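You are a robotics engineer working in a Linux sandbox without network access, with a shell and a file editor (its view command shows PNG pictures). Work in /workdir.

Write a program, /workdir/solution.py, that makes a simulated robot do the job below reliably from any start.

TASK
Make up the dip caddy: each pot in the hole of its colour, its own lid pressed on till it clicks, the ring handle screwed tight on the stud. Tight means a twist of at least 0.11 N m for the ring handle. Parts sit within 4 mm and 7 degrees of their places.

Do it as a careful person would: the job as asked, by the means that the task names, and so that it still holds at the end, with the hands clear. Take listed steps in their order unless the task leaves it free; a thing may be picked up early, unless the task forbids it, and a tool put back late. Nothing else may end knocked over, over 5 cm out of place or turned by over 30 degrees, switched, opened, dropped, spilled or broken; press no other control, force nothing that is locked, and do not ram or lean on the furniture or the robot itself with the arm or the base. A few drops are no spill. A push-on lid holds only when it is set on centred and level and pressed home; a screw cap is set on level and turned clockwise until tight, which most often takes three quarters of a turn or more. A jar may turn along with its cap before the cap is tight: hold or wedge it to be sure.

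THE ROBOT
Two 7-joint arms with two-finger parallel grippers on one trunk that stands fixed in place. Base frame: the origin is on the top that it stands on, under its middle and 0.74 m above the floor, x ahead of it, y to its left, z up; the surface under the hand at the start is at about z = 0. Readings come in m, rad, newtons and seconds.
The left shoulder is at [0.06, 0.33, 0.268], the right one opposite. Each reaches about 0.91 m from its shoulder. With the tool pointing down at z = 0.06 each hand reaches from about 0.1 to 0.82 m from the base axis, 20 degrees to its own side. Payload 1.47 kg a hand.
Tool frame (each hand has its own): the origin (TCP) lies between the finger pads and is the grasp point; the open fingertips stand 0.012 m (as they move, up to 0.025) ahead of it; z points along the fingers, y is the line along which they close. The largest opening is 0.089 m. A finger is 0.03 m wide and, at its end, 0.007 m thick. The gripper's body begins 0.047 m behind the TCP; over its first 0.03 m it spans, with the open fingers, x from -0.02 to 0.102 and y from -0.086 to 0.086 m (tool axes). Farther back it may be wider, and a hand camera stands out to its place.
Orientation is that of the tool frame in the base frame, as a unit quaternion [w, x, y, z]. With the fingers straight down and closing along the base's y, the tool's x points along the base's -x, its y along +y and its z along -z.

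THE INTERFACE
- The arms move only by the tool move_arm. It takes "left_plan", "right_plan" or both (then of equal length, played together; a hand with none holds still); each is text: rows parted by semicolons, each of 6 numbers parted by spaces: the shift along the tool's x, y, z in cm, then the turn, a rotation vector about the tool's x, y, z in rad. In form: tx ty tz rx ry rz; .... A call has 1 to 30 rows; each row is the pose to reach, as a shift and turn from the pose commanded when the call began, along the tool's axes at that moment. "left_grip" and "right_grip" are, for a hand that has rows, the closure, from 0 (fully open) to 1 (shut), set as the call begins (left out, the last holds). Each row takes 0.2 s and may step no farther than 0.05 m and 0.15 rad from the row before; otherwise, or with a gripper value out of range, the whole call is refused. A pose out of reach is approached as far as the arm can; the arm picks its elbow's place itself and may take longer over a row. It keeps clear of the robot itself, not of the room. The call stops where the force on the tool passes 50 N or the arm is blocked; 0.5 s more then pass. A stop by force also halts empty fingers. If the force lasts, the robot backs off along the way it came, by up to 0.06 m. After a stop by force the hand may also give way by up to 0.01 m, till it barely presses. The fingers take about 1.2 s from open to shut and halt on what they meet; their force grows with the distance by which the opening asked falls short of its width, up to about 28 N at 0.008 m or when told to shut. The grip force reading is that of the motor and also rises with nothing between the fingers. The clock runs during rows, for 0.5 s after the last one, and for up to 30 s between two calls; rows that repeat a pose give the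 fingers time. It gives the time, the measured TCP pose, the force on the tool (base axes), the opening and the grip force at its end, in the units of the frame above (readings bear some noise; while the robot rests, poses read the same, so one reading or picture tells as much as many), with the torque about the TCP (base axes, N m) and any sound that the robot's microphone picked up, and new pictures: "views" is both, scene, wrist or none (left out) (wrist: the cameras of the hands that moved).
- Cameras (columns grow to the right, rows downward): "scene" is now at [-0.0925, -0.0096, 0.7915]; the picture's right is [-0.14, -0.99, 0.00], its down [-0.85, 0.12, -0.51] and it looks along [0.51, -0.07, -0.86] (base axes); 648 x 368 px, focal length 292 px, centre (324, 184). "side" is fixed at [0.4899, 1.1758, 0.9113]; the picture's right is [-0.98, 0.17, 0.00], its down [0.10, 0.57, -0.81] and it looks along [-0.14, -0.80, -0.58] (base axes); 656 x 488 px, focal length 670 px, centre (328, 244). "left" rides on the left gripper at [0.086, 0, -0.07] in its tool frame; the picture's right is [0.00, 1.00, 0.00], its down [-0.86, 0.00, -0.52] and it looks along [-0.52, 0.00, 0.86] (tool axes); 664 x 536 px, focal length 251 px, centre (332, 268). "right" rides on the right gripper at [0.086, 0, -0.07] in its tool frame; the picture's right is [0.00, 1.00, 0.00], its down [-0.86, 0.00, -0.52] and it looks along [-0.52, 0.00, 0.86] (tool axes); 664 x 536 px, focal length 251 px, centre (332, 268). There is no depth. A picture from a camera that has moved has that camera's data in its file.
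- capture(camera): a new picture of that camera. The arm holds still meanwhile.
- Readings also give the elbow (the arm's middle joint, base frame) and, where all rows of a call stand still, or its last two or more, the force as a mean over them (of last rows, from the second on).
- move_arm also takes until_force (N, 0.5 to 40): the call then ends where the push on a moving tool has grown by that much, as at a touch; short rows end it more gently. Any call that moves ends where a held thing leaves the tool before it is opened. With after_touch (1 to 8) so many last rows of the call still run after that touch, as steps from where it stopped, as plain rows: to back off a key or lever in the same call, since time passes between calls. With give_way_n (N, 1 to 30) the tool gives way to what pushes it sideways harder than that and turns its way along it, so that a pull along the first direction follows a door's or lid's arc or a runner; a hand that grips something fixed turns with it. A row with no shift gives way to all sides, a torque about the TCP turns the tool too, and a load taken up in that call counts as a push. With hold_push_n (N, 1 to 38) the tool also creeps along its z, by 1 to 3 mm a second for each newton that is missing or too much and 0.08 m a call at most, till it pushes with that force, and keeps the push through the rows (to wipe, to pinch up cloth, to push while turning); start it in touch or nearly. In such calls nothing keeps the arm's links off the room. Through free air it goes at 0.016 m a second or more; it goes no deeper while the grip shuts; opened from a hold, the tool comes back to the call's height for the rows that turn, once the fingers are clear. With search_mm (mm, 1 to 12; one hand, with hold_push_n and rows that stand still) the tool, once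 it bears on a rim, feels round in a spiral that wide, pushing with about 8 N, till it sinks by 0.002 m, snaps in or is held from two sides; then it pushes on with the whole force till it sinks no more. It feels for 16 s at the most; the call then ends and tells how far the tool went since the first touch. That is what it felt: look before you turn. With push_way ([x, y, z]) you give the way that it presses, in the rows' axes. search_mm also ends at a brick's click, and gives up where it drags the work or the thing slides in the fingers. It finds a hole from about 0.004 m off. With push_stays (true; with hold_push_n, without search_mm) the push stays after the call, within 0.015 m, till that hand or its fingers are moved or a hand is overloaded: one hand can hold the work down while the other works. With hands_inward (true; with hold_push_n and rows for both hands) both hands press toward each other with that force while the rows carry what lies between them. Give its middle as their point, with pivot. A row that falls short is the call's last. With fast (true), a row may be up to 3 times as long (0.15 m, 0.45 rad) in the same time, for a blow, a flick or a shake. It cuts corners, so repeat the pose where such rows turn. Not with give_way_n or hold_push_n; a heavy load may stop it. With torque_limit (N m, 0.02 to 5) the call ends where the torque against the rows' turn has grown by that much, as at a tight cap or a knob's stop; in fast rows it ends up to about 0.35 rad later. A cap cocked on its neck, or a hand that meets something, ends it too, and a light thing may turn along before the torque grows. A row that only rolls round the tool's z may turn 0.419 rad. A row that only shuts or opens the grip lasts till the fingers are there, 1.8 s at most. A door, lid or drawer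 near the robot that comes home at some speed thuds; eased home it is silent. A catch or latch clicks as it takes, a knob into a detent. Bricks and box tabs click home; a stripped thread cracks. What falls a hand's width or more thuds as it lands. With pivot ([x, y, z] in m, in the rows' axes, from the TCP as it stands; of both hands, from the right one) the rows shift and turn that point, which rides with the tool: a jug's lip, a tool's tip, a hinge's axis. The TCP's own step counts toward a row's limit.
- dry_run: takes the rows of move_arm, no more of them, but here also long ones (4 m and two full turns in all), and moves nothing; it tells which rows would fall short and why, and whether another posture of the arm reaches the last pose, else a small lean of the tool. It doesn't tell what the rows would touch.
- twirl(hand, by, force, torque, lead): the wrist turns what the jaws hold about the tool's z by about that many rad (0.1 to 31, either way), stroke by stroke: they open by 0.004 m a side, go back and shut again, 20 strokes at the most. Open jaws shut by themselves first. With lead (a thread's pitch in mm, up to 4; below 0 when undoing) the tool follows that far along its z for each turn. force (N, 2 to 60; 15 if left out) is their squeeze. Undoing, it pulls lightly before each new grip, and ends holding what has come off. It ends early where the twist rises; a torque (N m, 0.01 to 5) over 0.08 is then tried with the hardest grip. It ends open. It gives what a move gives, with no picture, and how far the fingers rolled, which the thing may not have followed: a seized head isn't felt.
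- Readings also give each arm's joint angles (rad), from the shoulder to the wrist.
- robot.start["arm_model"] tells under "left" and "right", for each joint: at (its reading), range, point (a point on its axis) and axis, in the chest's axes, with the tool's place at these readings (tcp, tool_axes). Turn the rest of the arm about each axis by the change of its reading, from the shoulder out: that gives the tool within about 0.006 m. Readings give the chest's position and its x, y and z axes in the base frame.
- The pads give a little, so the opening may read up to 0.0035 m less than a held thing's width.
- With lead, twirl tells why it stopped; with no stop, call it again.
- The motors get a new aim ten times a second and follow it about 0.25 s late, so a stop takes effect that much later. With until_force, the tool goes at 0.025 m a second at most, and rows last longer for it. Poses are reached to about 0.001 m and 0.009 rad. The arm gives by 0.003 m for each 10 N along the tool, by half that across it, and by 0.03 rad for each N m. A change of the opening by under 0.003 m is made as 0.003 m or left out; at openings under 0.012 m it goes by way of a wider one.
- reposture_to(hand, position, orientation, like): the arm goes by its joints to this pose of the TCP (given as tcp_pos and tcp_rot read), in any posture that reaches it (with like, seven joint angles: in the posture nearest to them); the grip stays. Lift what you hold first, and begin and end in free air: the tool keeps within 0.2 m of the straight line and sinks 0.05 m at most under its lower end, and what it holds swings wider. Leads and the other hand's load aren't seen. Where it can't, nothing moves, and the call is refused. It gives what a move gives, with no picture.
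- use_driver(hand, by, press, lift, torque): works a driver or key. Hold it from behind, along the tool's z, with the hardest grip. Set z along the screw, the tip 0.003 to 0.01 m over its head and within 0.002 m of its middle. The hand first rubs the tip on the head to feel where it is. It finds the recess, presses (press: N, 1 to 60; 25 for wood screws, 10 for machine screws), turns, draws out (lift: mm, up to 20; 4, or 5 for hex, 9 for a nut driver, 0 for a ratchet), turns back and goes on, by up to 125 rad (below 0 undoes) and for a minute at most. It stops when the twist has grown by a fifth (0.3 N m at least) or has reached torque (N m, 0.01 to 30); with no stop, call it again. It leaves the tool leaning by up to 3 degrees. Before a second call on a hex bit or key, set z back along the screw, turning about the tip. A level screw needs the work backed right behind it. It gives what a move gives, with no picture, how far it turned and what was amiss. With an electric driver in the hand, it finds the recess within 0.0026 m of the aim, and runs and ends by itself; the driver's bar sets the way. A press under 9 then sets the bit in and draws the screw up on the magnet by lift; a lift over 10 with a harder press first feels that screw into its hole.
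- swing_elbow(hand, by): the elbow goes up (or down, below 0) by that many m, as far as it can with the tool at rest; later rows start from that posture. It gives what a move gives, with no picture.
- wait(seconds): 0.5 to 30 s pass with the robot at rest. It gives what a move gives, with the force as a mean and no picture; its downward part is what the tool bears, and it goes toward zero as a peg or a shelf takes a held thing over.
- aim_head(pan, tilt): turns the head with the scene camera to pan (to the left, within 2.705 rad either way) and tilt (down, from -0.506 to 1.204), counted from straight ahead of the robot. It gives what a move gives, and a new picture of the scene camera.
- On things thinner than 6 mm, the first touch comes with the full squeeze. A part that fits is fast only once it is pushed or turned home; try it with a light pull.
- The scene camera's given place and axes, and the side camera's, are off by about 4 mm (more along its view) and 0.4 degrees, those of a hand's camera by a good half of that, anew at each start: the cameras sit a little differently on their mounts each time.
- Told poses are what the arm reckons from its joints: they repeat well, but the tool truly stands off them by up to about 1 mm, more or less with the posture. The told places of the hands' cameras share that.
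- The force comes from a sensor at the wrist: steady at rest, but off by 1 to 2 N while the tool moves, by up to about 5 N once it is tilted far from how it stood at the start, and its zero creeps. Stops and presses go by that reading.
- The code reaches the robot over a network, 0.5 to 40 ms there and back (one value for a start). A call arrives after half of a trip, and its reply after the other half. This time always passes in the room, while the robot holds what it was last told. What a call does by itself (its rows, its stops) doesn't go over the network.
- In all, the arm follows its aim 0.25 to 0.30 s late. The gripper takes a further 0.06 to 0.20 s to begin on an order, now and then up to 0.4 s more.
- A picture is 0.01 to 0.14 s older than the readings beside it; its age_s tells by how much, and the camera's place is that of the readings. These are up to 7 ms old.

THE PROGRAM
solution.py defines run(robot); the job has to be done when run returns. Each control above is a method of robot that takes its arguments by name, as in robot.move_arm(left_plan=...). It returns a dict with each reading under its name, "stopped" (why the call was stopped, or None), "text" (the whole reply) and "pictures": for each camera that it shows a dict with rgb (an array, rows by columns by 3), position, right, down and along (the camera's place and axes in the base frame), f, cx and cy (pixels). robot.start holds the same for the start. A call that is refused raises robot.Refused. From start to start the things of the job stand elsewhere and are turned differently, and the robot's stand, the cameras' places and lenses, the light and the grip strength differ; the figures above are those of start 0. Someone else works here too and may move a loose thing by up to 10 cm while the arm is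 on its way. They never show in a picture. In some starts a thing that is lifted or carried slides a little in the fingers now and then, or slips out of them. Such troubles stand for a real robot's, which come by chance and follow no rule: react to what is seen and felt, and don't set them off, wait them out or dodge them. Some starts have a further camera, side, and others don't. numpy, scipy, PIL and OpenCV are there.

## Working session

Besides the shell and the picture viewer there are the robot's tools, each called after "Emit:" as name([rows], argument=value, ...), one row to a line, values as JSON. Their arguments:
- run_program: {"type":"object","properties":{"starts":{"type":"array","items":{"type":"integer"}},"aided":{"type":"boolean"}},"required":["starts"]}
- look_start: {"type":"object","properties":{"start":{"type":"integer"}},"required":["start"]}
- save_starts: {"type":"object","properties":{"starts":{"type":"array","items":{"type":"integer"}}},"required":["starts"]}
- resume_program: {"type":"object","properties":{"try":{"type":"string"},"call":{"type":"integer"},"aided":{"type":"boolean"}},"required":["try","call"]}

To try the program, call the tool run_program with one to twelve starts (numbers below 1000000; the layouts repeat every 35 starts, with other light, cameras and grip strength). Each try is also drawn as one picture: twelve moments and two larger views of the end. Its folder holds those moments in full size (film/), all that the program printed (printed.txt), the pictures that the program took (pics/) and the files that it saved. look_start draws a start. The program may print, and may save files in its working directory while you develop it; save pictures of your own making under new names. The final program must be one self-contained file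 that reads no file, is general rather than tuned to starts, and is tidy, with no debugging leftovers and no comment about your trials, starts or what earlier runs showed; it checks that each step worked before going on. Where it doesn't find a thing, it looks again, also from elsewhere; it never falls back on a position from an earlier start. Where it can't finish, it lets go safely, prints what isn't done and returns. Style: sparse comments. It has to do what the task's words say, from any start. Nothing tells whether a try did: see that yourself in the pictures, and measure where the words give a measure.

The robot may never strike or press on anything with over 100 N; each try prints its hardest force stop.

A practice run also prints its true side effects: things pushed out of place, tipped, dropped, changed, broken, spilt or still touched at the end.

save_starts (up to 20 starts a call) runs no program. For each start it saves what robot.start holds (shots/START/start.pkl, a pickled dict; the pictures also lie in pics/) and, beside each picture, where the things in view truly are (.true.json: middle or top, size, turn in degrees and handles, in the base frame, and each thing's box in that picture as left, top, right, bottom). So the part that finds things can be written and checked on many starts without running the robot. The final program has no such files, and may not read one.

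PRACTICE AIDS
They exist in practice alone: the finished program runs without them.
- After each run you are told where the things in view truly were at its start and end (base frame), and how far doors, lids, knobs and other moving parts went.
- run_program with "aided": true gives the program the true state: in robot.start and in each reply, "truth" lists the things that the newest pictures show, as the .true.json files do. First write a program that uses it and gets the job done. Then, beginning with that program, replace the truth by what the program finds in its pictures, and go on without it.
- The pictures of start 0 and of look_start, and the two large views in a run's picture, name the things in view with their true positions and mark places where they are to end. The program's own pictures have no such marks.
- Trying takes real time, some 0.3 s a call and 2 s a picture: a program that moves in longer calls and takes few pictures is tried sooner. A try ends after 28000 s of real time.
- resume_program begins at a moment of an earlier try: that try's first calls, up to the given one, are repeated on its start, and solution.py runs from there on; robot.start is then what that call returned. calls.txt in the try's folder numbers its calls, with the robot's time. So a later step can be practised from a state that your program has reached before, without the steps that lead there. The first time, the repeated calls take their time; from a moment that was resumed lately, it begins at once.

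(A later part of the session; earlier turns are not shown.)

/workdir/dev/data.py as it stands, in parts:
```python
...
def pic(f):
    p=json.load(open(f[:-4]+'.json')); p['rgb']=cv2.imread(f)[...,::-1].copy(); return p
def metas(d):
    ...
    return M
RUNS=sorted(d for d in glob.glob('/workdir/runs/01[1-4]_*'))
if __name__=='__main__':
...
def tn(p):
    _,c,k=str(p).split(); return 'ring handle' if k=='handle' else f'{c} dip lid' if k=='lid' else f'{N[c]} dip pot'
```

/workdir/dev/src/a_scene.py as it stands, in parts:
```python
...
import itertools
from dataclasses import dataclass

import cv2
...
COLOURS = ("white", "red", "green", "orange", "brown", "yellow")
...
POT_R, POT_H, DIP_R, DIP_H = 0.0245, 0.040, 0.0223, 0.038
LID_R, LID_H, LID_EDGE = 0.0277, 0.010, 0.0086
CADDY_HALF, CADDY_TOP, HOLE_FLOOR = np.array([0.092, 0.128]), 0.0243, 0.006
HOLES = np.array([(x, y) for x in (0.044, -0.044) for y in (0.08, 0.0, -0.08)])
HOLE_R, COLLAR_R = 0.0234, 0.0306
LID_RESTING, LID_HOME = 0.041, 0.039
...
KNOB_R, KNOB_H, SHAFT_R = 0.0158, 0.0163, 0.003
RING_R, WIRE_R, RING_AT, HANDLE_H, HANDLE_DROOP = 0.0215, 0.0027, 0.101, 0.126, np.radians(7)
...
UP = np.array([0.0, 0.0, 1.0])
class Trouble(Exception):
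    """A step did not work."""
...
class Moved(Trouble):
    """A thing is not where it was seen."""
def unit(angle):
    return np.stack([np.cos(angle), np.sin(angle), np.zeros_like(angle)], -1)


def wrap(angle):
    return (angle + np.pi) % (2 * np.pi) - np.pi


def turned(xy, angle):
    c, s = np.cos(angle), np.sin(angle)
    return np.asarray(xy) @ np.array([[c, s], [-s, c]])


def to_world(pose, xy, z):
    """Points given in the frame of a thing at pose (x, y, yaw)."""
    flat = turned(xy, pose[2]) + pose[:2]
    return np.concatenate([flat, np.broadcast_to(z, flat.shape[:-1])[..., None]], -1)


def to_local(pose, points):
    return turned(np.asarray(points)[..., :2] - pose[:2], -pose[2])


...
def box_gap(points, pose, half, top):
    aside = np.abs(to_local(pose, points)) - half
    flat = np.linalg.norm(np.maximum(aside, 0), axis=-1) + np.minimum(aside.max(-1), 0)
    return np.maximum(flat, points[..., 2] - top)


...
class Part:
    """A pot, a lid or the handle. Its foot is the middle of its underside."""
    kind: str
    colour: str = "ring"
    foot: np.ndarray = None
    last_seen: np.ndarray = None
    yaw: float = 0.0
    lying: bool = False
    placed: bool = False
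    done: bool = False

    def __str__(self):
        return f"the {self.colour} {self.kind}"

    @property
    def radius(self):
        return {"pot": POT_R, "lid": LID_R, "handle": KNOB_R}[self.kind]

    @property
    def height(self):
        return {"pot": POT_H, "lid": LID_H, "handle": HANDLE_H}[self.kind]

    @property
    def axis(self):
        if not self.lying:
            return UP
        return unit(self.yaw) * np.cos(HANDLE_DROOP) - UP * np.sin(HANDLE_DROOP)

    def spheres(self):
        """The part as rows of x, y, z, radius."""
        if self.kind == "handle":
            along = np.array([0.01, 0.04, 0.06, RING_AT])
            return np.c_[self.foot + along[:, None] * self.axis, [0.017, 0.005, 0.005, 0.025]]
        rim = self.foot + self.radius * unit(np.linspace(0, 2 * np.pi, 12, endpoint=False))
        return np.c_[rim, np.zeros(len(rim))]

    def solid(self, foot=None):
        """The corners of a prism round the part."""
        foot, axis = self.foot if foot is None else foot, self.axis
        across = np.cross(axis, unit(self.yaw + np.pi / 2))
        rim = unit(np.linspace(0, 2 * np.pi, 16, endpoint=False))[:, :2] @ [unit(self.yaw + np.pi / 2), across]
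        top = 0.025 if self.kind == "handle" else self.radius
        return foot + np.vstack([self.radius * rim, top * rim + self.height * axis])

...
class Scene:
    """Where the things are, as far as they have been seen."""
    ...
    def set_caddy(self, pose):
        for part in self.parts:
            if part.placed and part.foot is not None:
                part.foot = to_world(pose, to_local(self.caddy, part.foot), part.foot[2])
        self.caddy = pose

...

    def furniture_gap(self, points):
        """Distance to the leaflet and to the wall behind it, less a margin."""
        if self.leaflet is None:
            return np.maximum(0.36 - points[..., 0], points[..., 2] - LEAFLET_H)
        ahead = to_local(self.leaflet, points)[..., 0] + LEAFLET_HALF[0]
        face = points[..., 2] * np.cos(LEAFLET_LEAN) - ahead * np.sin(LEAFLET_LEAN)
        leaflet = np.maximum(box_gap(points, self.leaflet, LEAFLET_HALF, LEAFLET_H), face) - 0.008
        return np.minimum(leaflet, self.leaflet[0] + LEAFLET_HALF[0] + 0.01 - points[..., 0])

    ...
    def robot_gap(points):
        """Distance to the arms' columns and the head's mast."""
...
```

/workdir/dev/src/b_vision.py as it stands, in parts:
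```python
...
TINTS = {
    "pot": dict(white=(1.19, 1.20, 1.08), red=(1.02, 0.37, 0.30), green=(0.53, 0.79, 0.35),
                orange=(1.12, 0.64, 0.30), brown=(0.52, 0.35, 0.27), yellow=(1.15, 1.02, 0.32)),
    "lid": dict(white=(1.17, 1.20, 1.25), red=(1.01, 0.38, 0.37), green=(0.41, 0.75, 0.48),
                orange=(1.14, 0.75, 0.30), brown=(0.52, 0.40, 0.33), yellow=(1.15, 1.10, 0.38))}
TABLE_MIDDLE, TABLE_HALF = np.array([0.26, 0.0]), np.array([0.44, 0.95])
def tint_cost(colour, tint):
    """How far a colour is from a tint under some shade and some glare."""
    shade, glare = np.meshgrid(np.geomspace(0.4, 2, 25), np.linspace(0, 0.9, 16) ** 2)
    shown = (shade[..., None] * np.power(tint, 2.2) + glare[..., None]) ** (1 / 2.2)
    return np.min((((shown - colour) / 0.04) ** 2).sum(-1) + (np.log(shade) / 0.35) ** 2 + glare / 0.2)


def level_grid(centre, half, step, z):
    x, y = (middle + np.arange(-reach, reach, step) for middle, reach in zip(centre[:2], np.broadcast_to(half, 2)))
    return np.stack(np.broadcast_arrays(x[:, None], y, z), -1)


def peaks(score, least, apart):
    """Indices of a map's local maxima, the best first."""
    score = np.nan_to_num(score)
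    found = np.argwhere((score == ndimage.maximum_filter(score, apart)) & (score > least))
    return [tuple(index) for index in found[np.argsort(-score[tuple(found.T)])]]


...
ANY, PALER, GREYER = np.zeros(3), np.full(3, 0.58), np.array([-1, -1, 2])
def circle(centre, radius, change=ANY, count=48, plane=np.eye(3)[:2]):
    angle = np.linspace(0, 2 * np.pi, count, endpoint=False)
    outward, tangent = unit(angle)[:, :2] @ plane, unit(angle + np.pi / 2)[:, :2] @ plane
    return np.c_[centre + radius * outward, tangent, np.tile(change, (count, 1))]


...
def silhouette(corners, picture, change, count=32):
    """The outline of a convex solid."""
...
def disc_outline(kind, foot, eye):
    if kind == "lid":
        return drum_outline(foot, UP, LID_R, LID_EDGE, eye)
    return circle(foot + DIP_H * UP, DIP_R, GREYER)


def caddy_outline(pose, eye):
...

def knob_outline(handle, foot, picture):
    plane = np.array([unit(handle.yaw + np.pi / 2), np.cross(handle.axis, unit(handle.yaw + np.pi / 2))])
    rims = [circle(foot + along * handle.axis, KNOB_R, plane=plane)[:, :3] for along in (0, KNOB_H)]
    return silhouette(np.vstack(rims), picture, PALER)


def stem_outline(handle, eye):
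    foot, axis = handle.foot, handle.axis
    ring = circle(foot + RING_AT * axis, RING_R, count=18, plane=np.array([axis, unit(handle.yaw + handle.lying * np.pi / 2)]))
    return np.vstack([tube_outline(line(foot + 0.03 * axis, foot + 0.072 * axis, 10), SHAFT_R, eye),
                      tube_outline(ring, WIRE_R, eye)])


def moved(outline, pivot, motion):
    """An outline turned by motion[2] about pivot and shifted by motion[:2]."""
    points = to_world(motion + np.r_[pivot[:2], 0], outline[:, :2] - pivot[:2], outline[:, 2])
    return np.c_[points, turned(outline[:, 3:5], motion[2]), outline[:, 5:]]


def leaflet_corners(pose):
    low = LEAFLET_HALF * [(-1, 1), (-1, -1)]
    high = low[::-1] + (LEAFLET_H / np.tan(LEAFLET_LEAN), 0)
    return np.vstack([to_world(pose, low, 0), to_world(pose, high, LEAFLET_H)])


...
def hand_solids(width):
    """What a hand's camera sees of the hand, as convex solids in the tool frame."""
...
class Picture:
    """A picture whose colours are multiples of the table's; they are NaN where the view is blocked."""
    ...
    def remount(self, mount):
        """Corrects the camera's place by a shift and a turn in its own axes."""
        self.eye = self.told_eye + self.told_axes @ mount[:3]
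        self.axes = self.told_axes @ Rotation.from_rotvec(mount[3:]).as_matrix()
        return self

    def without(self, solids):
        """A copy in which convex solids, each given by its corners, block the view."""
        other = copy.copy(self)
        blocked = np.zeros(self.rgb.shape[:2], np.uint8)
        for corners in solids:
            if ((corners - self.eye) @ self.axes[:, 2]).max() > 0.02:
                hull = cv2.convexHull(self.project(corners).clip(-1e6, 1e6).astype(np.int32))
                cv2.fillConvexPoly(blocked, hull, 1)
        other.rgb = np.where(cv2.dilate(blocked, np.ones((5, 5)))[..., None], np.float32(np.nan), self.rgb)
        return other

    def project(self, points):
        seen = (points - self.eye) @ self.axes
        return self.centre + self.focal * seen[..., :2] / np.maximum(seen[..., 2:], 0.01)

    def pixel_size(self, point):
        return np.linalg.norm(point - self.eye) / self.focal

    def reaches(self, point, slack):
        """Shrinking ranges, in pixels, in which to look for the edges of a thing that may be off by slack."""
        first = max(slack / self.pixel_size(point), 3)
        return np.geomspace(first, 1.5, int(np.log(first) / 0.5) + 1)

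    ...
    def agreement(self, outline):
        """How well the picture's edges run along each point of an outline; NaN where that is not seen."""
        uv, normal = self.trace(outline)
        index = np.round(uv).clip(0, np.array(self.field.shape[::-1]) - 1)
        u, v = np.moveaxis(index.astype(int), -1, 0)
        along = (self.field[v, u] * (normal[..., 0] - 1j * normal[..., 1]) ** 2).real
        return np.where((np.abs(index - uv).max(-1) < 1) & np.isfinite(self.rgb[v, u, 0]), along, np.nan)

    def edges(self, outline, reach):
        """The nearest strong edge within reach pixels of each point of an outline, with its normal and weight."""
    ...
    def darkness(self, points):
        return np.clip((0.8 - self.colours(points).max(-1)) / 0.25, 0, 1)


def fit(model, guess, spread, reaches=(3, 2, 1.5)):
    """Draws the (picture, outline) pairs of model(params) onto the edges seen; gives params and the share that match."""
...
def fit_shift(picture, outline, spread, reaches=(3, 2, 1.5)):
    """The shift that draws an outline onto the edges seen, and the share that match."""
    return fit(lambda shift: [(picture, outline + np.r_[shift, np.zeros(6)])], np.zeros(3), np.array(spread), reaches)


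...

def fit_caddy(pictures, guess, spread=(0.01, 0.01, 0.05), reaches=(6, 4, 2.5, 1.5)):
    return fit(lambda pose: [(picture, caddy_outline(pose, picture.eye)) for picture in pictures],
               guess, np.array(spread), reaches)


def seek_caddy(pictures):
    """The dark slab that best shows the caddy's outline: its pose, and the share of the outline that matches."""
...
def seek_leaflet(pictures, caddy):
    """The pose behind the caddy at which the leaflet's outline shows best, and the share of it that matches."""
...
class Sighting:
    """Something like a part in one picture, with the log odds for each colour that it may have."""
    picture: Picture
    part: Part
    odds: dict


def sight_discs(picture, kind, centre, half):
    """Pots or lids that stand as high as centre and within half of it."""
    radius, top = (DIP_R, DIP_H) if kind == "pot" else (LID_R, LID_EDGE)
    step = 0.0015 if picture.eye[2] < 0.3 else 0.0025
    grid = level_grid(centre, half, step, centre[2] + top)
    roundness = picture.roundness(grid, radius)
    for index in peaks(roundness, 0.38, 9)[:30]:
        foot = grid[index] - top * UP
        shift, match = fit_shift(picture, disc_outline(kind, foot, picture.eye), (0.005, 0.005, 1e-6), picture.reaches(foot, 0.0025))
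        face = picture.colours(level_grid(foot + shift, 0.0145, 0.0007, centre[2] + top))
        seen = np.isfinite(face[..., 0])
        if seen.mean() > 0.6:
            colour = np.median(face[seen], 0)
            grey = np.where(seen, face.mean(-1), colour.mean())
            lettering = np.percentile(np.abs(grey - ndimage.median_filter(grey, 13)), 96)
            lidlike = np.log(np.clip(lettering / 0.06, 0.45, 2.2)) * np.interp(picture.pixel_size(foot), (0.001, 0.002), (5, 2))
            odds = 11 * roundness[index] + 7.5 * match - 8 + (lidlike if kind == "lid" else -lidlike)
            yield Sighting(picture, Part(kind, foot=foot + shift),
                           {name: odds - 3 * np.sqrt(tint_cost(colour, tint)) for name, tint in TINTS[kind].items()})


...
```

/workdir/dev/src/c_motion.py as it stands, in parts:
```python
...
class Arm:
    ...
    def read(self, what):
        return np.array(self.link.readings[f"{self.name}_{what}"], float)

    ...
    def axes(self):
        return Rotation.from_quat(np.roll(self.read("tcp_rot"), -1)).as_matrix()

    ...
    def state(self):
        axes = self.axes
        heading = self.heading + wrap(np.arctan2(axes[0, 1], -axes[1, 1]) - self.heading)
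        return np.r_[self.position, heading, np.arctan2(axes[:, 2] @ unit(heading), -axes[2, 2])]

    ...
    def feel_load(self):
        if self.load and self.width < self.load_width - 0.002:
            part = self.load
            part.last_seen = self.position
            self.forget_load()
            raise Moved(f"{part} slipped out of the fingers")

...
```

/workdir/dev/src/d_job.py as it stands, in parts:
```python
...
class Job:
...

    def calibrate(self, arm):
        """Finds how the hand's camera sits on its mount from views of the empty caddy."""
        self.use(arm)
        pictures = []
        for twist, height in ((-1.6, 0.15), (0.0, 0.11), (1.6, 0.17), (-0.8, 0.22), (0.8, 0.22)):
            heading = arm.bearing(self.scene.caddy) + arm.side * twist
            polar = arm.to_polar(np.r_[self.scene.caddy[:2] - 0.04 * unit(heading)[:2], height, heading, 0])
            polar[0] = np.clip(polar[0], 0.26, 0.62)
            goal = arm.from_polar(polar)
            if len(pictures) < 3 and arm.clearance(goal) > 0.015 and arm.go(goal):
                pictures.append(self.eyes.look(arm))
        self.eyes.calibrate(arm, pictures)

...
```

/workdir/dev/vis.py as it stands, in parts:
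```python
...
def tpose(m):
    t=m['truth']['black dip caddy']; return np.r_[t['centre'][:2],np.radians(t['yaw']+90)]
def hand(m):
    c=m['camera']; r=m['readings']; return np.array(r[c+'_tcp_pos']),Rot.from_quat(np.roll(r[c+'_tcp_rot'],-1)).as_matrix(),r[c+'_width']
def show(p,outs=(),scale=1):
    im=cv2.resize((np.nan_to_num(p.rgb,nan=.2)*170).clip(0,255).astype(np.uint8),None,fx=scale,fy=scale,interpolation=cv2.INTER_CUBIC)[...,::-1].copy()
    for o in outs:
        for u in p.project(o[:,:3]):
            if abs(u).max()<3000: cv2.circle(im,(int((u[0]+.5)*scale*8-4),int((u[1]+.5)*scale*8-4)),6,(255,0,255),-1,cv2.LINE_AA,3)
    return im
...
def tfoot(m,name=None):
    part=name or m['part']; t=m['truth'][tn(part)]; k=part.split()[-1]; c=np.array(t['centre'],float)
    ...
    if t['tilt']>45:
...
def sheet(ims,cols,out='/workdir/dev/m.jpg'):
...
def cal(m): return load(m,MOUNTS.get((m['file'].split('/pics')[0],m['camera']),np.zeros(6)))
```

```bash
cd /workdir && python3 - <<'E'
s=open('dev/src/a_scene.py').read()
s=s.replace("from dataclasses import dataclass\n","from dataclasses import dataclass, field\n")
s=s.replace("    last_seen: np.ndarray = None\n","").replace("    placed: bool = False\n    done: bool = False\n","    done: bool = False\n    missed_at: list = field(default_factory=list)\n")
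s=s.replace("        foot, axis = self.foot if foot is None else foot, self.axis\n        across = np.cross(axis, unit(self.yaw + np.pi / 2))\n        rim = unit(np.linspace(0, 2 * np.pi, 16, endpoint=False))[:, :2] @ [unit(self.yaw + np.pi / 2), across]\n        top = 0.025 if self.kind == \"handle\" else self.radius\n        return foot + np.vstack([self.radius * rim, top * rim + self.height * axis])",
"        rim = unit(np.linspace(0, 2 * np.pi, 16, endpoint=False))[:, :2] @ self.section\n        top = max(self.radius, RING_R + WIRE_R) * rim + self.height * self.axis\n        return self.foot + np.vstack([self.radius * rim, top])").replace("def solid(self, foot=None):","def solid(self):")
s=s.replace('''    def spheres(self):''','''    @property
    def section(self):
        """Two directions across the axis; the first is level."""
        level = unit(self.yaw + np.pi / 2)
        return np.array([level, np.cross(self.axis, level)])

    def spheres(self):''')
s=s.replace('''            if part.placed and part.foot is not None:
                part.foot''','''            if part.foot is not None and self.on_caddy(part.foot):
                part.foot''')
s=s.replace('''    def furniture_gap(self''','''    def on_caddy(self, points):
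        return (np.abs(to_local(self.caddy, points)) < CADDY_HALF).all(-1)

    def in_place(self, part):
        """Whether a pot stands in its hole, or a lid lies over it."""
        return part.foot is not None and np.linalg.norm((part.foot - self.hole(part.colour))[:2]) < 0.0055

    def furniture_gap(self''')
open('dev/src/a_scene.py','w').write(s)

s=open('dev/src/b_vision.py').read()
a=s.index('def knob_outline'); b=s.index('def stem_outline')
s=s[:a]+'''def knob_outline(handle, picture):
    rims = [circle(handle.foot + along * handle.axis, KNOB_R, plane=handle.section)[:, :3] for along in (0, KNOB_H)]
    return silhouette(np.vstack(rims), picture, PALER)


'''+s[b:]
a=s.index('def sight_discs')
s=s[:a]+'''def sight_discs(picture, kind, grid, allowed):
    """Pots or lids that stand on the allowed points of a level grid."""
    radius, top = (DIP_R, DIP_H) if kind == "pot" else (LID_R, LID_EDGE)
    roundness = picture.roundness(grid + top * UP, radius) * allowed
    for index in peaks(roundness, 0.38, 9)[:24]:
        foot = grid[index]
        shift, match = fit_shift(picture, disc_outline(kind, foot, picture.eye), (0.005, 0.005, 1e-6),
                                 picture.reaches(foot, 0.0025))
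        face = picture.colours(level_grid(foot + shift, 0.0145, 0.0007, foot[2] + top))
        seen = np.isfinite(face[..., 0])
        if seen.mean() > 0.6:
            colour = np.median(face[seen], 0)
            grey = np.where(seen, face.mean(-1), colour.mean())
            lettering = np.percentile(np.abs(grey - ndimage.median_filter(grey, 13)), 96)
            lidlike = np.log(np.clip(lettering / 0.06, 0.45, 2.2)) * np.interp(picture.pixel_size(foot), (0.001, 0.002), (5, 2))
            odds = 11 * roundness[index] + 7.5 * match - 8 + (lidlike if kind == "lid" else -lidlike)
            yield Sighting(picture, Part(kind, foot=foot + shift),
                           {name: odds - 3 * np.sqrt(tint_cost(colour, tint)) for name, tint in TINTS[kind].items()})


def sight_handles(picture, grid, allowed):
    """Dark knobs with a shaft and a ring, lying or standing on the allowed points of a level grid."""
    dark = np.nan_to_num(picture.darkness(grid + KNOB_R * UP), nan=0.3)
    step = grid[1, 0, 0] - grid[0, 0, 0]
    blob = cv2.GaussianBlur(dark, (0, 0), 0.006 / step) - cv2.GaussianBlur(dark, (0, 0), 0.03 / step)
    for index, lying in itertools.product(peaks(blob * allowed, 0.3, 11)[:6], (True, False)):
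        ray = grid[index] + KNOB_R * UP - picture.eye
        knob = picture.eye + ray * ((KNOB_R - 0.001 if lying else KNOB_H / 2) - picture.eye[2]) / ray[2]
        handles = [Part("handle", yaw=yaw, lying=lying) for yaw in np.radians(range(0, 360, 3) if lying else range(0, 180, 9))]
        for handle in handles:
            handle.foot = knob - KNOB_H / 2 * handle.axis
        stems = np.array([stem_outline(handle, picture.eye) for handle in handles])
        handle = handles[np.nansum(picture.agreement(stems), -1).argmax()]
        shift, knob_match = fit_shift(picture, knob_outline(handle, picture), (0.005, 0.005, 1e-6), picture.reaches(knob, 0.006))
        handle.foot = handle.foot + shift
        outline = np.vstack([knob_outline(handle, picture), stem_outline(handle, picture.eye)])
        turn, match = fit(lambda trial: [(picture, turned_outline(outline, knob + shift, trial[0]))], np.zeros(1),
                          np.array([0.1]), picture.reaches(knob, 0.003))
        handle.yaw += turn[0]
        handle.foot = knob + shift - KNOB_H / 2 * handle.axis
        yield Sighting(picture, handle, {"ring": 10 * knob_match + 28 * match + 5 * blob[index] - (17.5 if lying else 21.5)})


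def identify(sightings, parts):
    """The best sighting of each part that shows; what one part accounts for is not used for another."""
    def odds(part, sighting):
        def near(foot):
            return foot is not None and np.linalg.norm(foot - sighting.part.foot) < 0.02
        return sighting.odds[part.colour] + 3 * near(part.foot) - 3 * sum(map(near, part.missed_at))

    found = {}
    while True:
        options = []
        for part in (part for part in parts if part not in found):
            likely = {seen: odds(part, seen) for seen in sightings if seen.part.kind == part.kind}
            likely = {seen: value for seen, value in likely.items() if value > 0}
            for first in likely:
                group = [seen for seen in likely if np.linalg.norm(seen.part.foot - first.part.foot) < 0.02]
                best = max(group, key=lambda seen: min(likely[seen], 5) / seen.picture.pixel_size(seen.part.foot))
                options.append((sum(likely[seen] for seen in group), likely[best], part, best))
        if not options:
            return found
        *_, part, found[part] = max(options, key=lambda option: option[:2])
        solid = found[part].part.solid()
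        sightings = [seen for seen in sightings if not seen.picture.covers(solid, seen.part.foot + seen.height * UP)]


class Eyes:
    """Takes pictures and keeps the scene up to date."""

    def __init__(self, link, scene):
        self.link, self.scene = link, scene
        self.mounts = {camera: np.zeros(6) for camera in ("left", "right", "scene")}

    def capture(self, camera):
        return Picture(camera, self.link.call("capture", camera=camera)["pictures"][camera], self.mounts[camera])

    def look_down(self, pan):
        self.link.call("aim_head", pan=pan, tilt=1.15)
        return self.capture("scene")

    def look(self, arm):
        """A picture from a hand, less the hand and its load; finds how the load sits in the fingers."""
        picture = self.capture(arm.name).without(arm.position + hand_solids(arm.width) @ arm.axes.T)
        if arm.load is None:
            return picture
        load = replace(arm.load, foot=arm.position + arm.axes @ arm.load_foot, yaw=arm.state[3] - arm.load_spin)
        if abs(arm.state[4] - arm.load_pitch) < 0.05:
            outline = knob_outline(load, picture) if load.kind == "handle" else disc_outline(load.kind, load.foot, picture.eye)
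            ways = np.array([unit(arm.state[3]), arm.axes[:, 1], UP])
            shift, match = fit(lambda trial: [(picture, outline + np.r_[trial @ ways, np.zeros(6)])], np.zeros(3),
                               np.array([0.003, 0.001, 0.0007]), picture.reaches(load.foot, 0.004))
            if match > (0.6 if load.kind == "handle" else 0.3):
                load.foot = load.foot + shift @ ways
                arm.load_foot = (load.foot - arm.position) @ arm.axes
        return picture.without([load.solid()])

    def bare(self, picture):
        """The picture less the parts and the leaflet, which hide the caddy."""
        solids = [part.solid() for part in self.scene.parts if part.foot is not None]
        solids = [np.maximum(solid, (-9, -9, CADDY_TOP)) if self.scene.on_caddy(solid[0]) else solid for solid in solids]
        return picture.without(solids + ([] if self.scene.leaflet is None else [leaflet_corners(self.scene.leaflet)]))

    def locate_caddy(self, pictures):
        pose, match = seek_caddy([self.bare(picture) for picture in pictures])
        if match < 0.15:
            raise Trouble("the caddy is nowhere to be seen")
        if self.scene.holes:
            pose[2] = self.scene.caddy[2] + wrap(2 * (pose[2] - self.scene.caddy[2])) / 2
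        self.scene.set_caddy(pose)

    def read_collars(self, pictures):
        """Gives each hole the colour of its collar."""
        costs = []
        for hole in to_world(self.scene.caddy, HOLES, CADDY_TOP):
            collar = circle(hole, (HOLE_R + COLLAR_R) / 2)[:, :3]
            views = [picture.colours(collar) for picture in sorted(pictures, key=lambda seen: seen.pixel_size(hole))]
            colours = [np.nanmedian(view, 0) for view in views if np.isfinite(view).mean() > 0.5][:4]
            costs.append([sum(np.sqrt(tint_cost(colour, TINTS["lid"][name])) for colour in colours) for name in COLOURS])
        self.scene.holes = {COLOURS[name]: HOLES[hole] for hole, name in zip(*linear_sum_assignment(costs))}

    def calibrate(self, camera, pictures):
        """Finds how a camera sits on its mount from its views of the caddy."""
        views = [self.bare(picture) for picture in pictures if picture.camera == camera]
        free = 1e-6 if camera == "scene" else 0.01
        spread = np.r_[free, free, 5 * free, np.repeat((0.004, 0.007) if camera == "scene" else (0.002, 0.004), 3)]
        found, match = fit(lambda trial: [(view.remount(trial[3:]), caddy_outline(trial[:3], view.eye)) for view in views],
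                           np.r_[self.scene.caddy, np.zeros(6)], spread, (12, 7, 4, 2.5, 1.5, 1.5)[2 * (camera == "scene"):])
        if match < 0.55:
            raise Trouble(f"the {camera} camera's views of the caddy do not agree")
        self.scene.set_caddy(found[:3])
        self.mounts[camera] = found[3:]
        for picture in pictures:
            picture.remount(self.mounts[picture.camera])

    def locate_leaflet(self, pictures):
        pose, match = seek_leaflet(pictures, self.scene.caddy)
        if match > 0.2:
            self.scene.leaflet = pose

    def check_caddy(self, picture):
        pose, match = fit_caddy([self.bare(picture)], self.scene.caddy, (0.003, 0.003, 0.02),
                                picture.reaches(np.r_[self.scene.caddy[:2], 0], 0.004))
        if match < 0.45:
            raise Moved("the caddy is not where it was")
        self.scene.set_caddy(pose)

    def sightings(self, picture):
        scene = self.scene
        if scene.leaflet is not None:
            picture = picture.without([leaflet_corners(scene.leaflet)])
        area = (picture.eye, 0.32, 0.0015) if picture.eye[2] < 0.3 else (TABLE_MIDDLE, TABLE_HALF, 0.0025)
        table = level_grid(*area, 0)
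        free = (box_gap(table - UP, scene.caddy, CADDY_HALF, 0) > 0.01) & (scene.robot_gap(table) > 0.01)
        found = [*sight_discs(picture, "pot", table, free), *sight_discs(picture, "lid", table, free)]
        if not scene.handle.done:
            found += sight_handles(picture, table, free)
        for kind, level in (("pot", HOLE_FLOOR), ("lid", LID_RESTING)):
            grid = level_grid(scene.caddy, 0.18, area[2], level)
            found += sight_discs(picture, kind, grid, scene.on_caddy(grid))
        return found

    def take_stock(self, pictures):
        """Finds anew all the parts that are not done with."""
        found = identify([seen for picture in pictures for seen in self.sightings(picture)], self.scene.parts)
        for part in self.scene.parts:
            if not part.done:
                part.foot = None
                if part in found:
                    found[part].apply(part)

    def find(self, part, picture):
        """Looks for a part in a close picture, and corrects the places of its neighbours."""
        found = identify(self.sightings(picture), self.scene.parts)
        for other, seen in found.items():
            near = other.foot is not None and np.linalg.norm(other.foot - seen.part.foot) < 0.02
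            if other is part or (near and not other.done and picture.pixel_size(other.foot) < 0.001):
                seen.apply(other)
        if part not in found and not part.done:
            part.missed_at.append(part.foot)
            part.foot = None
        return part in found
'''
s=s.replace('''    odds: dict
''','''    odds: dict

    @property
    def height(self):
        return {"pot": DIP_H, "lid": LID_EDGE, "handle": 0.005}[self.part.kind]

    def apply(self, part):
        part.foot, part.lying = self.part.foot, self.part.lying
        part.yaw = self.part.yaw if part.lying else part.yaw + wrap(2 * (self.part.yaw - part.yaw)) / 2
''')
a=s.index('def moved'); b=s.index('def leaflet_corners')
s=s[:a]+'''def turned_outline(outline, pivot, angle):
    points = to_world(np.r_[pivot[:2], angle], outline[:, :2] - pivot[:2], outline[:, 2])
    return np.c_[points, turned(outline[:, 3:5], angle), outline[:, 5:]]


'''+s[b:]
s=s.replace('''                hull = cv2.convexHull(self.project(corners).clip(-1e6, 1e6).astype(np.int32))
                cv2.fillConvexPoly(blocked, hull, 1)
''','''                cv2.fillConvexPoly(blocked, self.hull(corners), 1)
''').replace('''    def pixel_size(self''','''    def hull(self, corners):
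        return cv2.convexHull(self.project(corners).round().astype(np.int32))

    def covers(self, corners, point):
        return cv2.pointPolygonTest(self.hull(corners), tuple(self.project(point)), False) >= 0

    def pixel_size(self''')
s=s.replace("(0.01, 0.01, 0.05), reaches=(6, 4, 2.5, 1.5)","(0.01, 0.01, 0.05), reaches=(6, 4, 2.5, 1.5)")
open('dev/src/b_vision.py','w').write(s)
s=open('dev/src/a_scene.py').read().replace("import dataclass, field","import dataclass, field, replace")
open('dev/src/a_scene.py','w').write(s)
s=open('dev/src/c_motion.py').read().replace("            part.last_seen = self.position\n","")
open('dev/src/c_motion.py','w').write(s)
E
cat > dev/replay.py <<'E'
# offline replay of Eyes on aided runs
exec(open('/workdir/dev/vis.py').read())
import collections
class FL:
    def call(s,c,**k): return {'pictures':{k.get('camera'):pic(s.m['file'])}} if c=='capture' else {}
class FA:
    def __init__(s,m,load=None):
        s.name=m['camera']; s.position,s.axes,s.width=hand(m); a=s.axes; h=np.arctan2(a[0,1],-a[1,1]); s.state=np.r_[s.position,h,np.arctan2(a[:,2]@unit(h),-a[2,2])]
        s.load=load; s.load_pitch=s.state[4]; s.load_spin=0
E_=collections.defaultdict(list); rng=np.random.default_rng(0)
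def replay(d):
    M=metas(d); sc=Scene(); L=FL(); ey=Eyes(L,sc); name=os.path.basename(d)
    def look(m,arm=None):
        L.m=m; return ey.look_down(0) if m['camera']=='scene' else ey.look(arm or FA(m))
    S=[m for m in M if m['tag']=='survey'][:9]; C=[m for m in M if m['tag']=='calibrate']; P=[look(m) for m in S]; t0=time.time()
    ey.locate_caddy(P); PC=[look(m) for m in C]
    for c in ('right','left','scene'):
        try: ey.calibrate(c,PC+P)
        except Trouble as t: print(name,t)
    ey.read_collars(PC+P); ey.locate_leaflet(PC+P); ey.take_stock(PC+P); T=S[-1]; t=T['truth']['leaflet']
    E_['leaflet'].append((sc.leaflet-np.r_[t['centre'][:2],np.radians(t['yaw']+90)])*1e3); E_['time'].append([time.time()-t0])
    for c,h in zip(COLOURS,HOLES):
        if np.linalg.norm(sc.hole(c)-to_world(tpose(T),h,HOLE_FLOOR))>.005: print(name,'HOLE',c)
    for p in sc.parts:
        if tn(p) not in T['truth']: print(name,p,'no truth',p.foot); continue
        f=tfoot(T,str(p))
        if p.foot is None: print(name,p,'MISSING',f.round(2)); continue
        e=(p.foot-f)*1e3; E_['stock',p.kind].append(e)
        if np.linalg.norm(e)>6: print(name,p,'stock err',e.round(),f.round(2))
    part={str(p):p for p in sc.parts}; cnt=collections.Counter()
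    for m in M:
        if m['tag'] in('survey','calibrate'): continue
        cnt[m['tag'],m['part']]+=1
        if cnt[m['tag'],m['part']]>3: continue
        p=part[m['part']]; f=tfoot(m); t=m['truth'][tn(p)]; tag=m['tag']
        for q in sc.parts:
            if q is not p and tn(q) in m['truth'] and (q.foot is None or np.linalg.norm(q.foot-tfoot(m,str(q)))>.01): q.foot=tfoot(m,str(q))
        if m['held']:
            arm=FA(m,p); p.lying=t.get('tilt',0)>45; arm.load_spin=arm.state[3]-np.radians(t.get('yaw',0)-90*p.lying); p.foot=None
            d0=unit(arm.state[3])*rng.normal()*.0015+UP*rng.normal()*.0005; arm.load_foot=lf0=(f+d0-arm.position)@arm.axes; pc=look(m,arm); est=arm.position+arm.axes@arm.load_foot
            loc=lambda v:np.array([v@unit(arm.state[3]),v@arm.axes[:,1],v[2]])*1e3
            if arm.load_foot is lf0: E_['load unseen',tag,p.kind].append([0]); est=f
            else: E_['load',tag,p.kind].append(loc(est-f))
            if np.linalg.norm(est-f)>.003: print(name,p,tag,'load err',loc(est-f).round(1),m['file'][-14:])
            if tag=='aim':
                try: ey.check_caddy(pc)
                except Trouble as tr: print(name,tr,m['file'][-14:])
                tt,te={'pot':lambda:(to_world(tpose(m),HOLES[COLOURS.index(p.colour)],0),sc.hole(p.colour)),'lid':lambda:(tfoot(m,f'the {p.colour} pot'),sc.pots[p.colour].foot),'handle':lambda:(np.r_[tpose(m)[:2],0],np.r_[sc.caddy[:2],0])}[p.kind]()
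                e=loc((te-est)-(tt-f))[:2]; E_['aim',p.kind].append(e)
                if np.linalg.norm(e)>2.5: print(name,p,'aim err',e.round(1),m['file'][-14:])
            p.foot=f.copy()
        else:
            pc=look(m)
            if tag!='grab':
                p.foot=f+np.r_[rng.normal(size=2)*.001,0]
                try: ey.check_caddy(pc)
                except Trouble as tr: print(name,tr,m['file'][-14:])
            elif p.kind=='handle' and not p.lying: p.foot=f+np.r_[rng.normal(size=2)*.002,0]
            if not ey.find(p,pc): print(name,p,tag,'NOT FOUND',m['file'][-14:],tn(p) in m['seen']); p.foot=f; p.missed_at.clear(); continue
            e=(p.foot-f)*1e3; E_[tag,p.kind].append(e)
            if np.linalg.norm(e[:2])>3: print(name,p,tag,'err',e.round(1),m['file'][-14:])
            p.done=tag!='grab'
a,b=map(int,sys.argv[1:3])
for d in RUNS[a:b]: replay(d)
for k,v in E_.items(): v=np.array(v); print(k,len(v),'med',np.median(v,0).round(1),'sd',v.std(0).round(1),'max',abs(v).max(0).round(1))
E
export OMP_NUM_THREADS=1; (python3 dev/replay.py 15 19 > /tmp/o1 2>&1 & python3 dev/replay.py 19 23 > /tmp/o2 2>&1; wait); cat /tmp/o1 /tmp/o2
```

```text
014_start33 the caddy is not where it was /313_right.png
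014_start34 the brown pot aim err [-0.7 -2.9] s/152_left.png
014_start34 the yellow lid aim err [-3.7  0.6] /327_right.png
leaflet 4 med [ 5.2  0.6 -0.8] sd [ 3.8  1.1 13.7] max [12.2  1.5 19.5]
time 4 med [10.8] sd [0.6] max [12.]
('stock', 'pot') 24 med [-0.5  0.3  0. ] sd [0.8 1.4 0. ] max [1.9 3.5 0. ]
('stock', 'lid') 24 med [-0.   0.2 -0. ] sd [0.6 0.6 0. ] max [1.4 1.7 0. ]
('stock', 'handle') 4 med [-0.   0.2  0. ] sd [0.7 0.2 0. ] max [1.  0.5 0. ]
('grab', 'pot') 25 med [-0.2  0.3 -0. ] sd [0.5 0.6 0. ] max [1.  1.6 0. ]
('load unseen', 'aim', 'pot') 6 med [0.] sd [0.] max [0]
('aim', 'pot') 26 med [ 0.4 -0. ] sd [0.8 0.8] max [1.7 2.9]
('seat_pot', 'pot') 24 med [ 0.2  0.2 -0. ] sd [0.7 0.5 0. ] max [2.  0.9 0. ]
('load', 'aim', 'pot') 20 med [-0.9 -0.2 -0.2] sd [0.8 0.3 0.6] max [1.7 0.8 1.8]
('grab', 'lid') 25 med [ 0.1  0.2 -0. ] sd [0.5 0.5 0. ] max [1.1 1.  0. ]
('load', 'aim', 'lid') 24 med [ 0.5 -0.2  0.2] sd [0.8 0.4 0.4] max [2.1 1.  1.2]
('aim', 'lid') 24 med [-0.4  0.4] sd [1.1 0.5] max [3.7 1.7]
('press', 'lid') 24 med [0.4 0.5 0. ] sd [0.5 0.5 0. ] max [1.  1.3 0. ]
('grab', 'handle') 8 med [-0.3  0.2  0. ] sd [0.7 1.  0. ] max [1.2 1.8 0. ]
('load unseen', 'set_on_table', 'handle') 4 med [0.] sd [0.] max [0]
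('load', 'mount_handle', 'handle') 4 med [ 0.5 -0.3 -0.1] sd [0.5 0.9 0.3] max [0.9 1.8 0.4]
('load unseen', 'aim', 'handle') 4 med [0.] sd [0.] max [0]
('aim', 'handle') 4 med [ 0.2 -0.2] sd [0.6 0.4] max [1.  0.7]
('load', 'set_on_table', 'pot') 1 med [-1.9 -0.  -1.5] sd [0. 0. 0.] max [1.9 0.  1.5]
014_start48 the ring handle grab err [ 2.9 -1.9  0. ] /347_right.png
014_start54 the white pot seat_pot NOT FOUND s/086_left.png True
014_start54 the green lid aim err [-2.8  0.9] /288_right.png
014_start54 the caddy is not where it was /314_right.png
014_start54 the caddy is not where it was /320_right.png
014_start55 the brown pot aim err [-3.  0.] s/242_left.png
014_start55 the caddy is not where it was /293_right.png
014_start55 the white lid aim err [ 0.5 -2.6] /293_right.png
014_start55 the caddy is not where it was /300_right.png
014_start55 the red lid grab err [-9.3  8.1  0. ] /313_right.png
014_start55 the brown lid aim err [-2.7 -1.2] /412_right.png
014_start73 the white pot seat_pot err [3.5 0.5 0. ] s/087_left.png
014_start73 the red pot seat_pot NOT FOUND /110_right.png True
014_start73 the green lid aim err [-2.6  0.3] /260_right.png
014_start73 the caddy is not where it was /331_right.png
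leaflet 4 med [ 7.8  1.4 -0.3] sd [ 4.   2.  29.1] max [13.7  4.5 50.1]
time 4 med [10.9] sd [0.4] max [11.8]
('stock', 'pot') 24 med [0.6 0.1 0. ] sd [1.2 1.7 0. ] max [4.1 3.8 0. ]
('stock', 'lid') 24 med [ 0. -0. -0.] sd [0.8 1.3 0. ] max [1.8 4.  0. ]
('stock', 'handle') 4 med [ 1.2 -0.3  0. ] sd [1.2 0.5 0. ] max [2.1 0.9 0. ]
('grab', 'pot') 24 med [ 0.6  0.1 -0. ] sd [0.6 0.7 0. ] max [1.4 2.  0. ]
('load unseen', 'aim', 'pot') 4 med [0.] sd [0.] max [0]
('aim', 'pot') 24 med [ 0.5 -0.1] sd [1.  0.5] max [3.  1.1]
('seat_pot', 'pot') 22 med [ 0.5 -0.2  0. ] sd [0.8 0.7 0. ] max [3.5 1.5 0. ]
('load', 'aim', 'pot') 20 med [-0.6 -0.2 -0.4] sd [0.9 0.4 0.8] max [2.2 1.1 1.6]
('grab', 'lid') 26 med [ 0.3 -0.2 -0. ] sd [2.  1.7 0. ] max [9.3 8.1 0. ]
('load', 'aim', 'lid') 24 med [1.1 0.3 0.3] sd [0.7 0.5 0.5] max [2.  1.2 1.6]
('aim', 'lid') 24 med [-0.9  0.3] sd [0.9 1.1] max [2.8 2.6]
('press', 'lid') 24 med [0.8 0.4 0. ] sd [0.4 0.9 0. ] max [1.4 1.6 0. ]
('grab', 'handle') 9 med [1.1 0.2 0. ] sd [1.2 1.  0. ] max [2.9 1.9 0. ]
('load unseen', 'set_on_table', 'handle') 4 med [0.] sd [0.] max [0]
('load', 'mount_handle', 'handle') 4 med [0.8 0.8 0.1] sd [0.4 0.9 0.1] max [1.6 1.3 0.3]
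('load unseen', 'aim', 'handle') 4 med [0.] sd [0.] max [0]
('aim', 'handle') 4 med [ 0.7 -0.1] sd [0.4 0.6] max [1.  1.3]
('load', 'set_on_table', 'handle') 1 med [-1.8 -0.1 -0. ] sd [0. 0. 0.] max [1.8 0.1 0. ]
```

```bash
cd /workdir && cat > /tmp/e.py <<'E'
exec(open('/workdir/dev/vis.py').read())
ims=[]
for r,n in (('014_start33','313'),('014_start54','314'),('014_start55','293'),('014_start34','327'),('014_start54','086'),('014_start73','110')):
    d='/workdir/runs/'+r; m=[m for m in metas(d) if os.path.basename(m['file']).startswith(n+'_')][0]
    sc=Scene(); sc.caddy=tpose(m); ey=Eyes(None,sc)
    for q in sc.parts[:12]: q.foot=tfoot(m,str(q))
    p=ey.bare(cal(m)); pose,match=fit_caddy([p],sc.caddy,(.003,.003,.02),p.reaches(np.r_[sc.caddy[:2],0],.004)); o=caddy_outline(pose,p.eye)
    ag=p.agreement(o); uv,nrm,w=p.edges(o,1.5)
    print(m['tag'],m['part'],((pose-sc.caddy)*1e3).round(1),round(match,2),np.isfinite(ag).sum(),(w>0).sum())
    q=cal(m); im=show(q,[o[np.isfinite(ag)]]); im[np.isnan(p.rgb[...,0])&np.isfinite(q.rgb[...,0])]//=2 if m['tag']!='seat_pot' else 1
    ims.append(im[:400,70:600])
    if m['tag']=='seat_pot':
        f=tfoot(m); g=level_grid(f,.05,.0015,HOLE_FLOOR)
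        for s in sight_discs(q,'pot',g,1): print('   ',((s.part.foot-f)*1e3).round(1),{k:round(float(v),1) for k,v in s.odds.items()})
sheet(ims,3)
E
python3 /tmp/e.py
```

```text
aim the white lid [-2.2 -0.3  0.7] 0.43 108 81
aim the orange lid [ 0.7 -0.  -6.9] 0.46 86 75
aim the white lid [-0.1 -1.5  0.4] 0.55 115 94
aim the yellow lid [ 0.5 -0.8 -8.4] 0.53 123 102
seat_pot the white pot [ 0.4 -0.1 -4.3] 0.82 289 282
    [ 0.6 -1.   0. ] {'white': -3.0, 'red': -8.4, 'green': -6.1, 'orange': -7.6, 'brown': -3.2, 'yellow': -6.8}
seat_pot the red pot [ 0.8  0.2 -7.8] 0.82 278 276
    [-0.1  0.5  0. ] {'white': -35.2, 'red': -4.2, 'green': -27.9, 'orange': -9.4, 'brown': -9.8, 'yellow': -22.1}
```

View /workdir/dev/m.jpg

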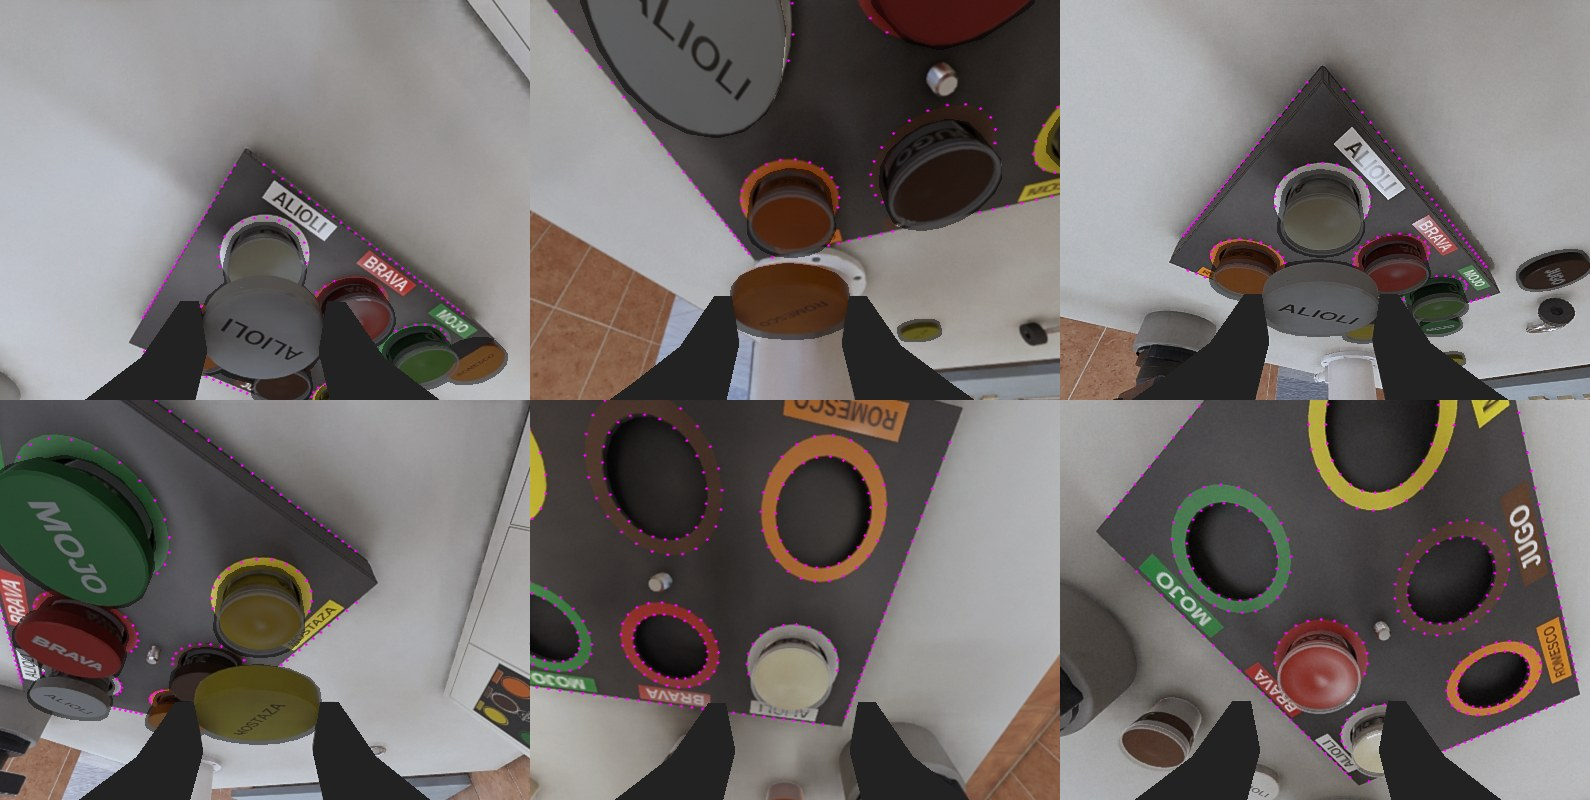

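```bash
cd /workdir && cat > /tmp/e.py <<'E'
exec(open('/workdir/dev/vis.py').read())
res=[]
for d in RUNS[13:]:
  for m in metas(d):
    if m['tag'] not in('seat_pot','calibrate'): continue
    sc=Scene(); sc.caddy=tpose(m); ey=Eyes(None,sc)
    for q in sc.parts[:12]:
        if tn(q) in m['truth']: q.foot=tfoot(m,str(q))
    p=ey.bare(cal(m)); top=lambda o:o[o[:,2]>.01]
    pose,match=fit(lambda t:[(p,top(caddy_outline(sc.caddy,p.eye))*1)] if 0 else [(p,caddy_outline(t,p.eye)[caddy_outline(sc.caddy,p.eye)[:,2]>.01])],sc.caddy,np.array([.003,.003,.02]),(5,3,2,1.5))
    o=caddy_outline(pose,p.eye)
    for k in range(4):
        s=o[30*k:30*k+30]; uv,n,w=p.edges(s,7)
        if (w>.5).sum()<10: continue
        out=np.r_[s[0,4],-s[0,3],0]; out/=np.linalg.norm(out); per=((p.project(s[:,:3]+1e-3*out)-p.project(s[:,:3]))*n).sum(1)
        res.append([s[0,2]<.01,k%2,np.median((((uv-p.project(s[:,:3]))*n).sum(1)/per)[w>.5]),(p.eye-s[0,:3])@out/p.eye[2]])
res=np.array(res)
for low in (0,1):
  for k in (0,1):
    for lo,hi in ((-9,-.5),(-.5,0),(0,.15),(.15,.4),(.4,9)):
        v=res[(res[:,0]==low)&(res[:,1]==k)&(res[:,3]>lo)&(res[:,3]<hi),2]
        if len(v): print(low,k,lo,hi,len(v),np.percentile(v,[10,50,90]).round(2))
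for r,n in (('014_start54','086'),('014_start73','110'),('014_start73','087')):
    d='/workdir/runs/'+r; m=[m for m in metas(d) if os.path.basename(m['file']).startswith(n+'_')][0]; p=cal(m); f=tfoot(m)
    g=level_grid(f,.05,.0015,f[2]+DIP_H); sh,ma=fit_shift(p,disc_outline('pot',f,p.eye),(.005,.005,1e-6),p.reaches(f,.0025))
    face=p.colours(level_grid(f+sh,.0145,.0007,f[2]+DIP_H)); col=np.median(face,(0,1)); gr=face.mean(-1)
    print(p.roundness(g,DIP_R).max(),ma,sh,col,tint_cost(col,TINTS['pot'][m['part'].split()[1]]),np.percentile(abs(gr-ndimage.median_filter(gr,13)),96))
E
python3 /tmp/e.py
```

```text
0 0 -9 -0.5 123 [-0.84 -0.36 -0.07]
0 0 -0.5 0 51 [-0.3  -0.09  0.03]
0 1 -9 -0.5 99 [-0.63 -0.33 -0.11]
0 1 -0.5 0 92 [-0.3  -0.12  0.07]
1 0 0 0.15 5 [-1.16 -0.11  0.13]
1 0 0.15 0.4 7 [-0.61 -0.43  0.01]
1 1 0 0.15 8 [-1.79 -0.14  0.91]
1 1 0.15 0.4 15 [-3.13 -0.37 -0.03]
0.5450199693674809 0.33322171310803295 [ 0.00037437 -0.00105603  0.        ] [0.92270374 0.88304096 0.74682003] 6.400970719699078 0.015468411
0.5344034853531126 0.6018284273303837 [-0.00003085  0.00046938  0.        ] [0.825753   0.43224263 0.40756837] 3.323197284398505 0.07592132
0.6060541986467027 0.12766222177001077 [0.00059198 0.00031975 0.        ] [1.2191906 1.2364529 1.1472182] 0.746757401926701 0.019991597
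```

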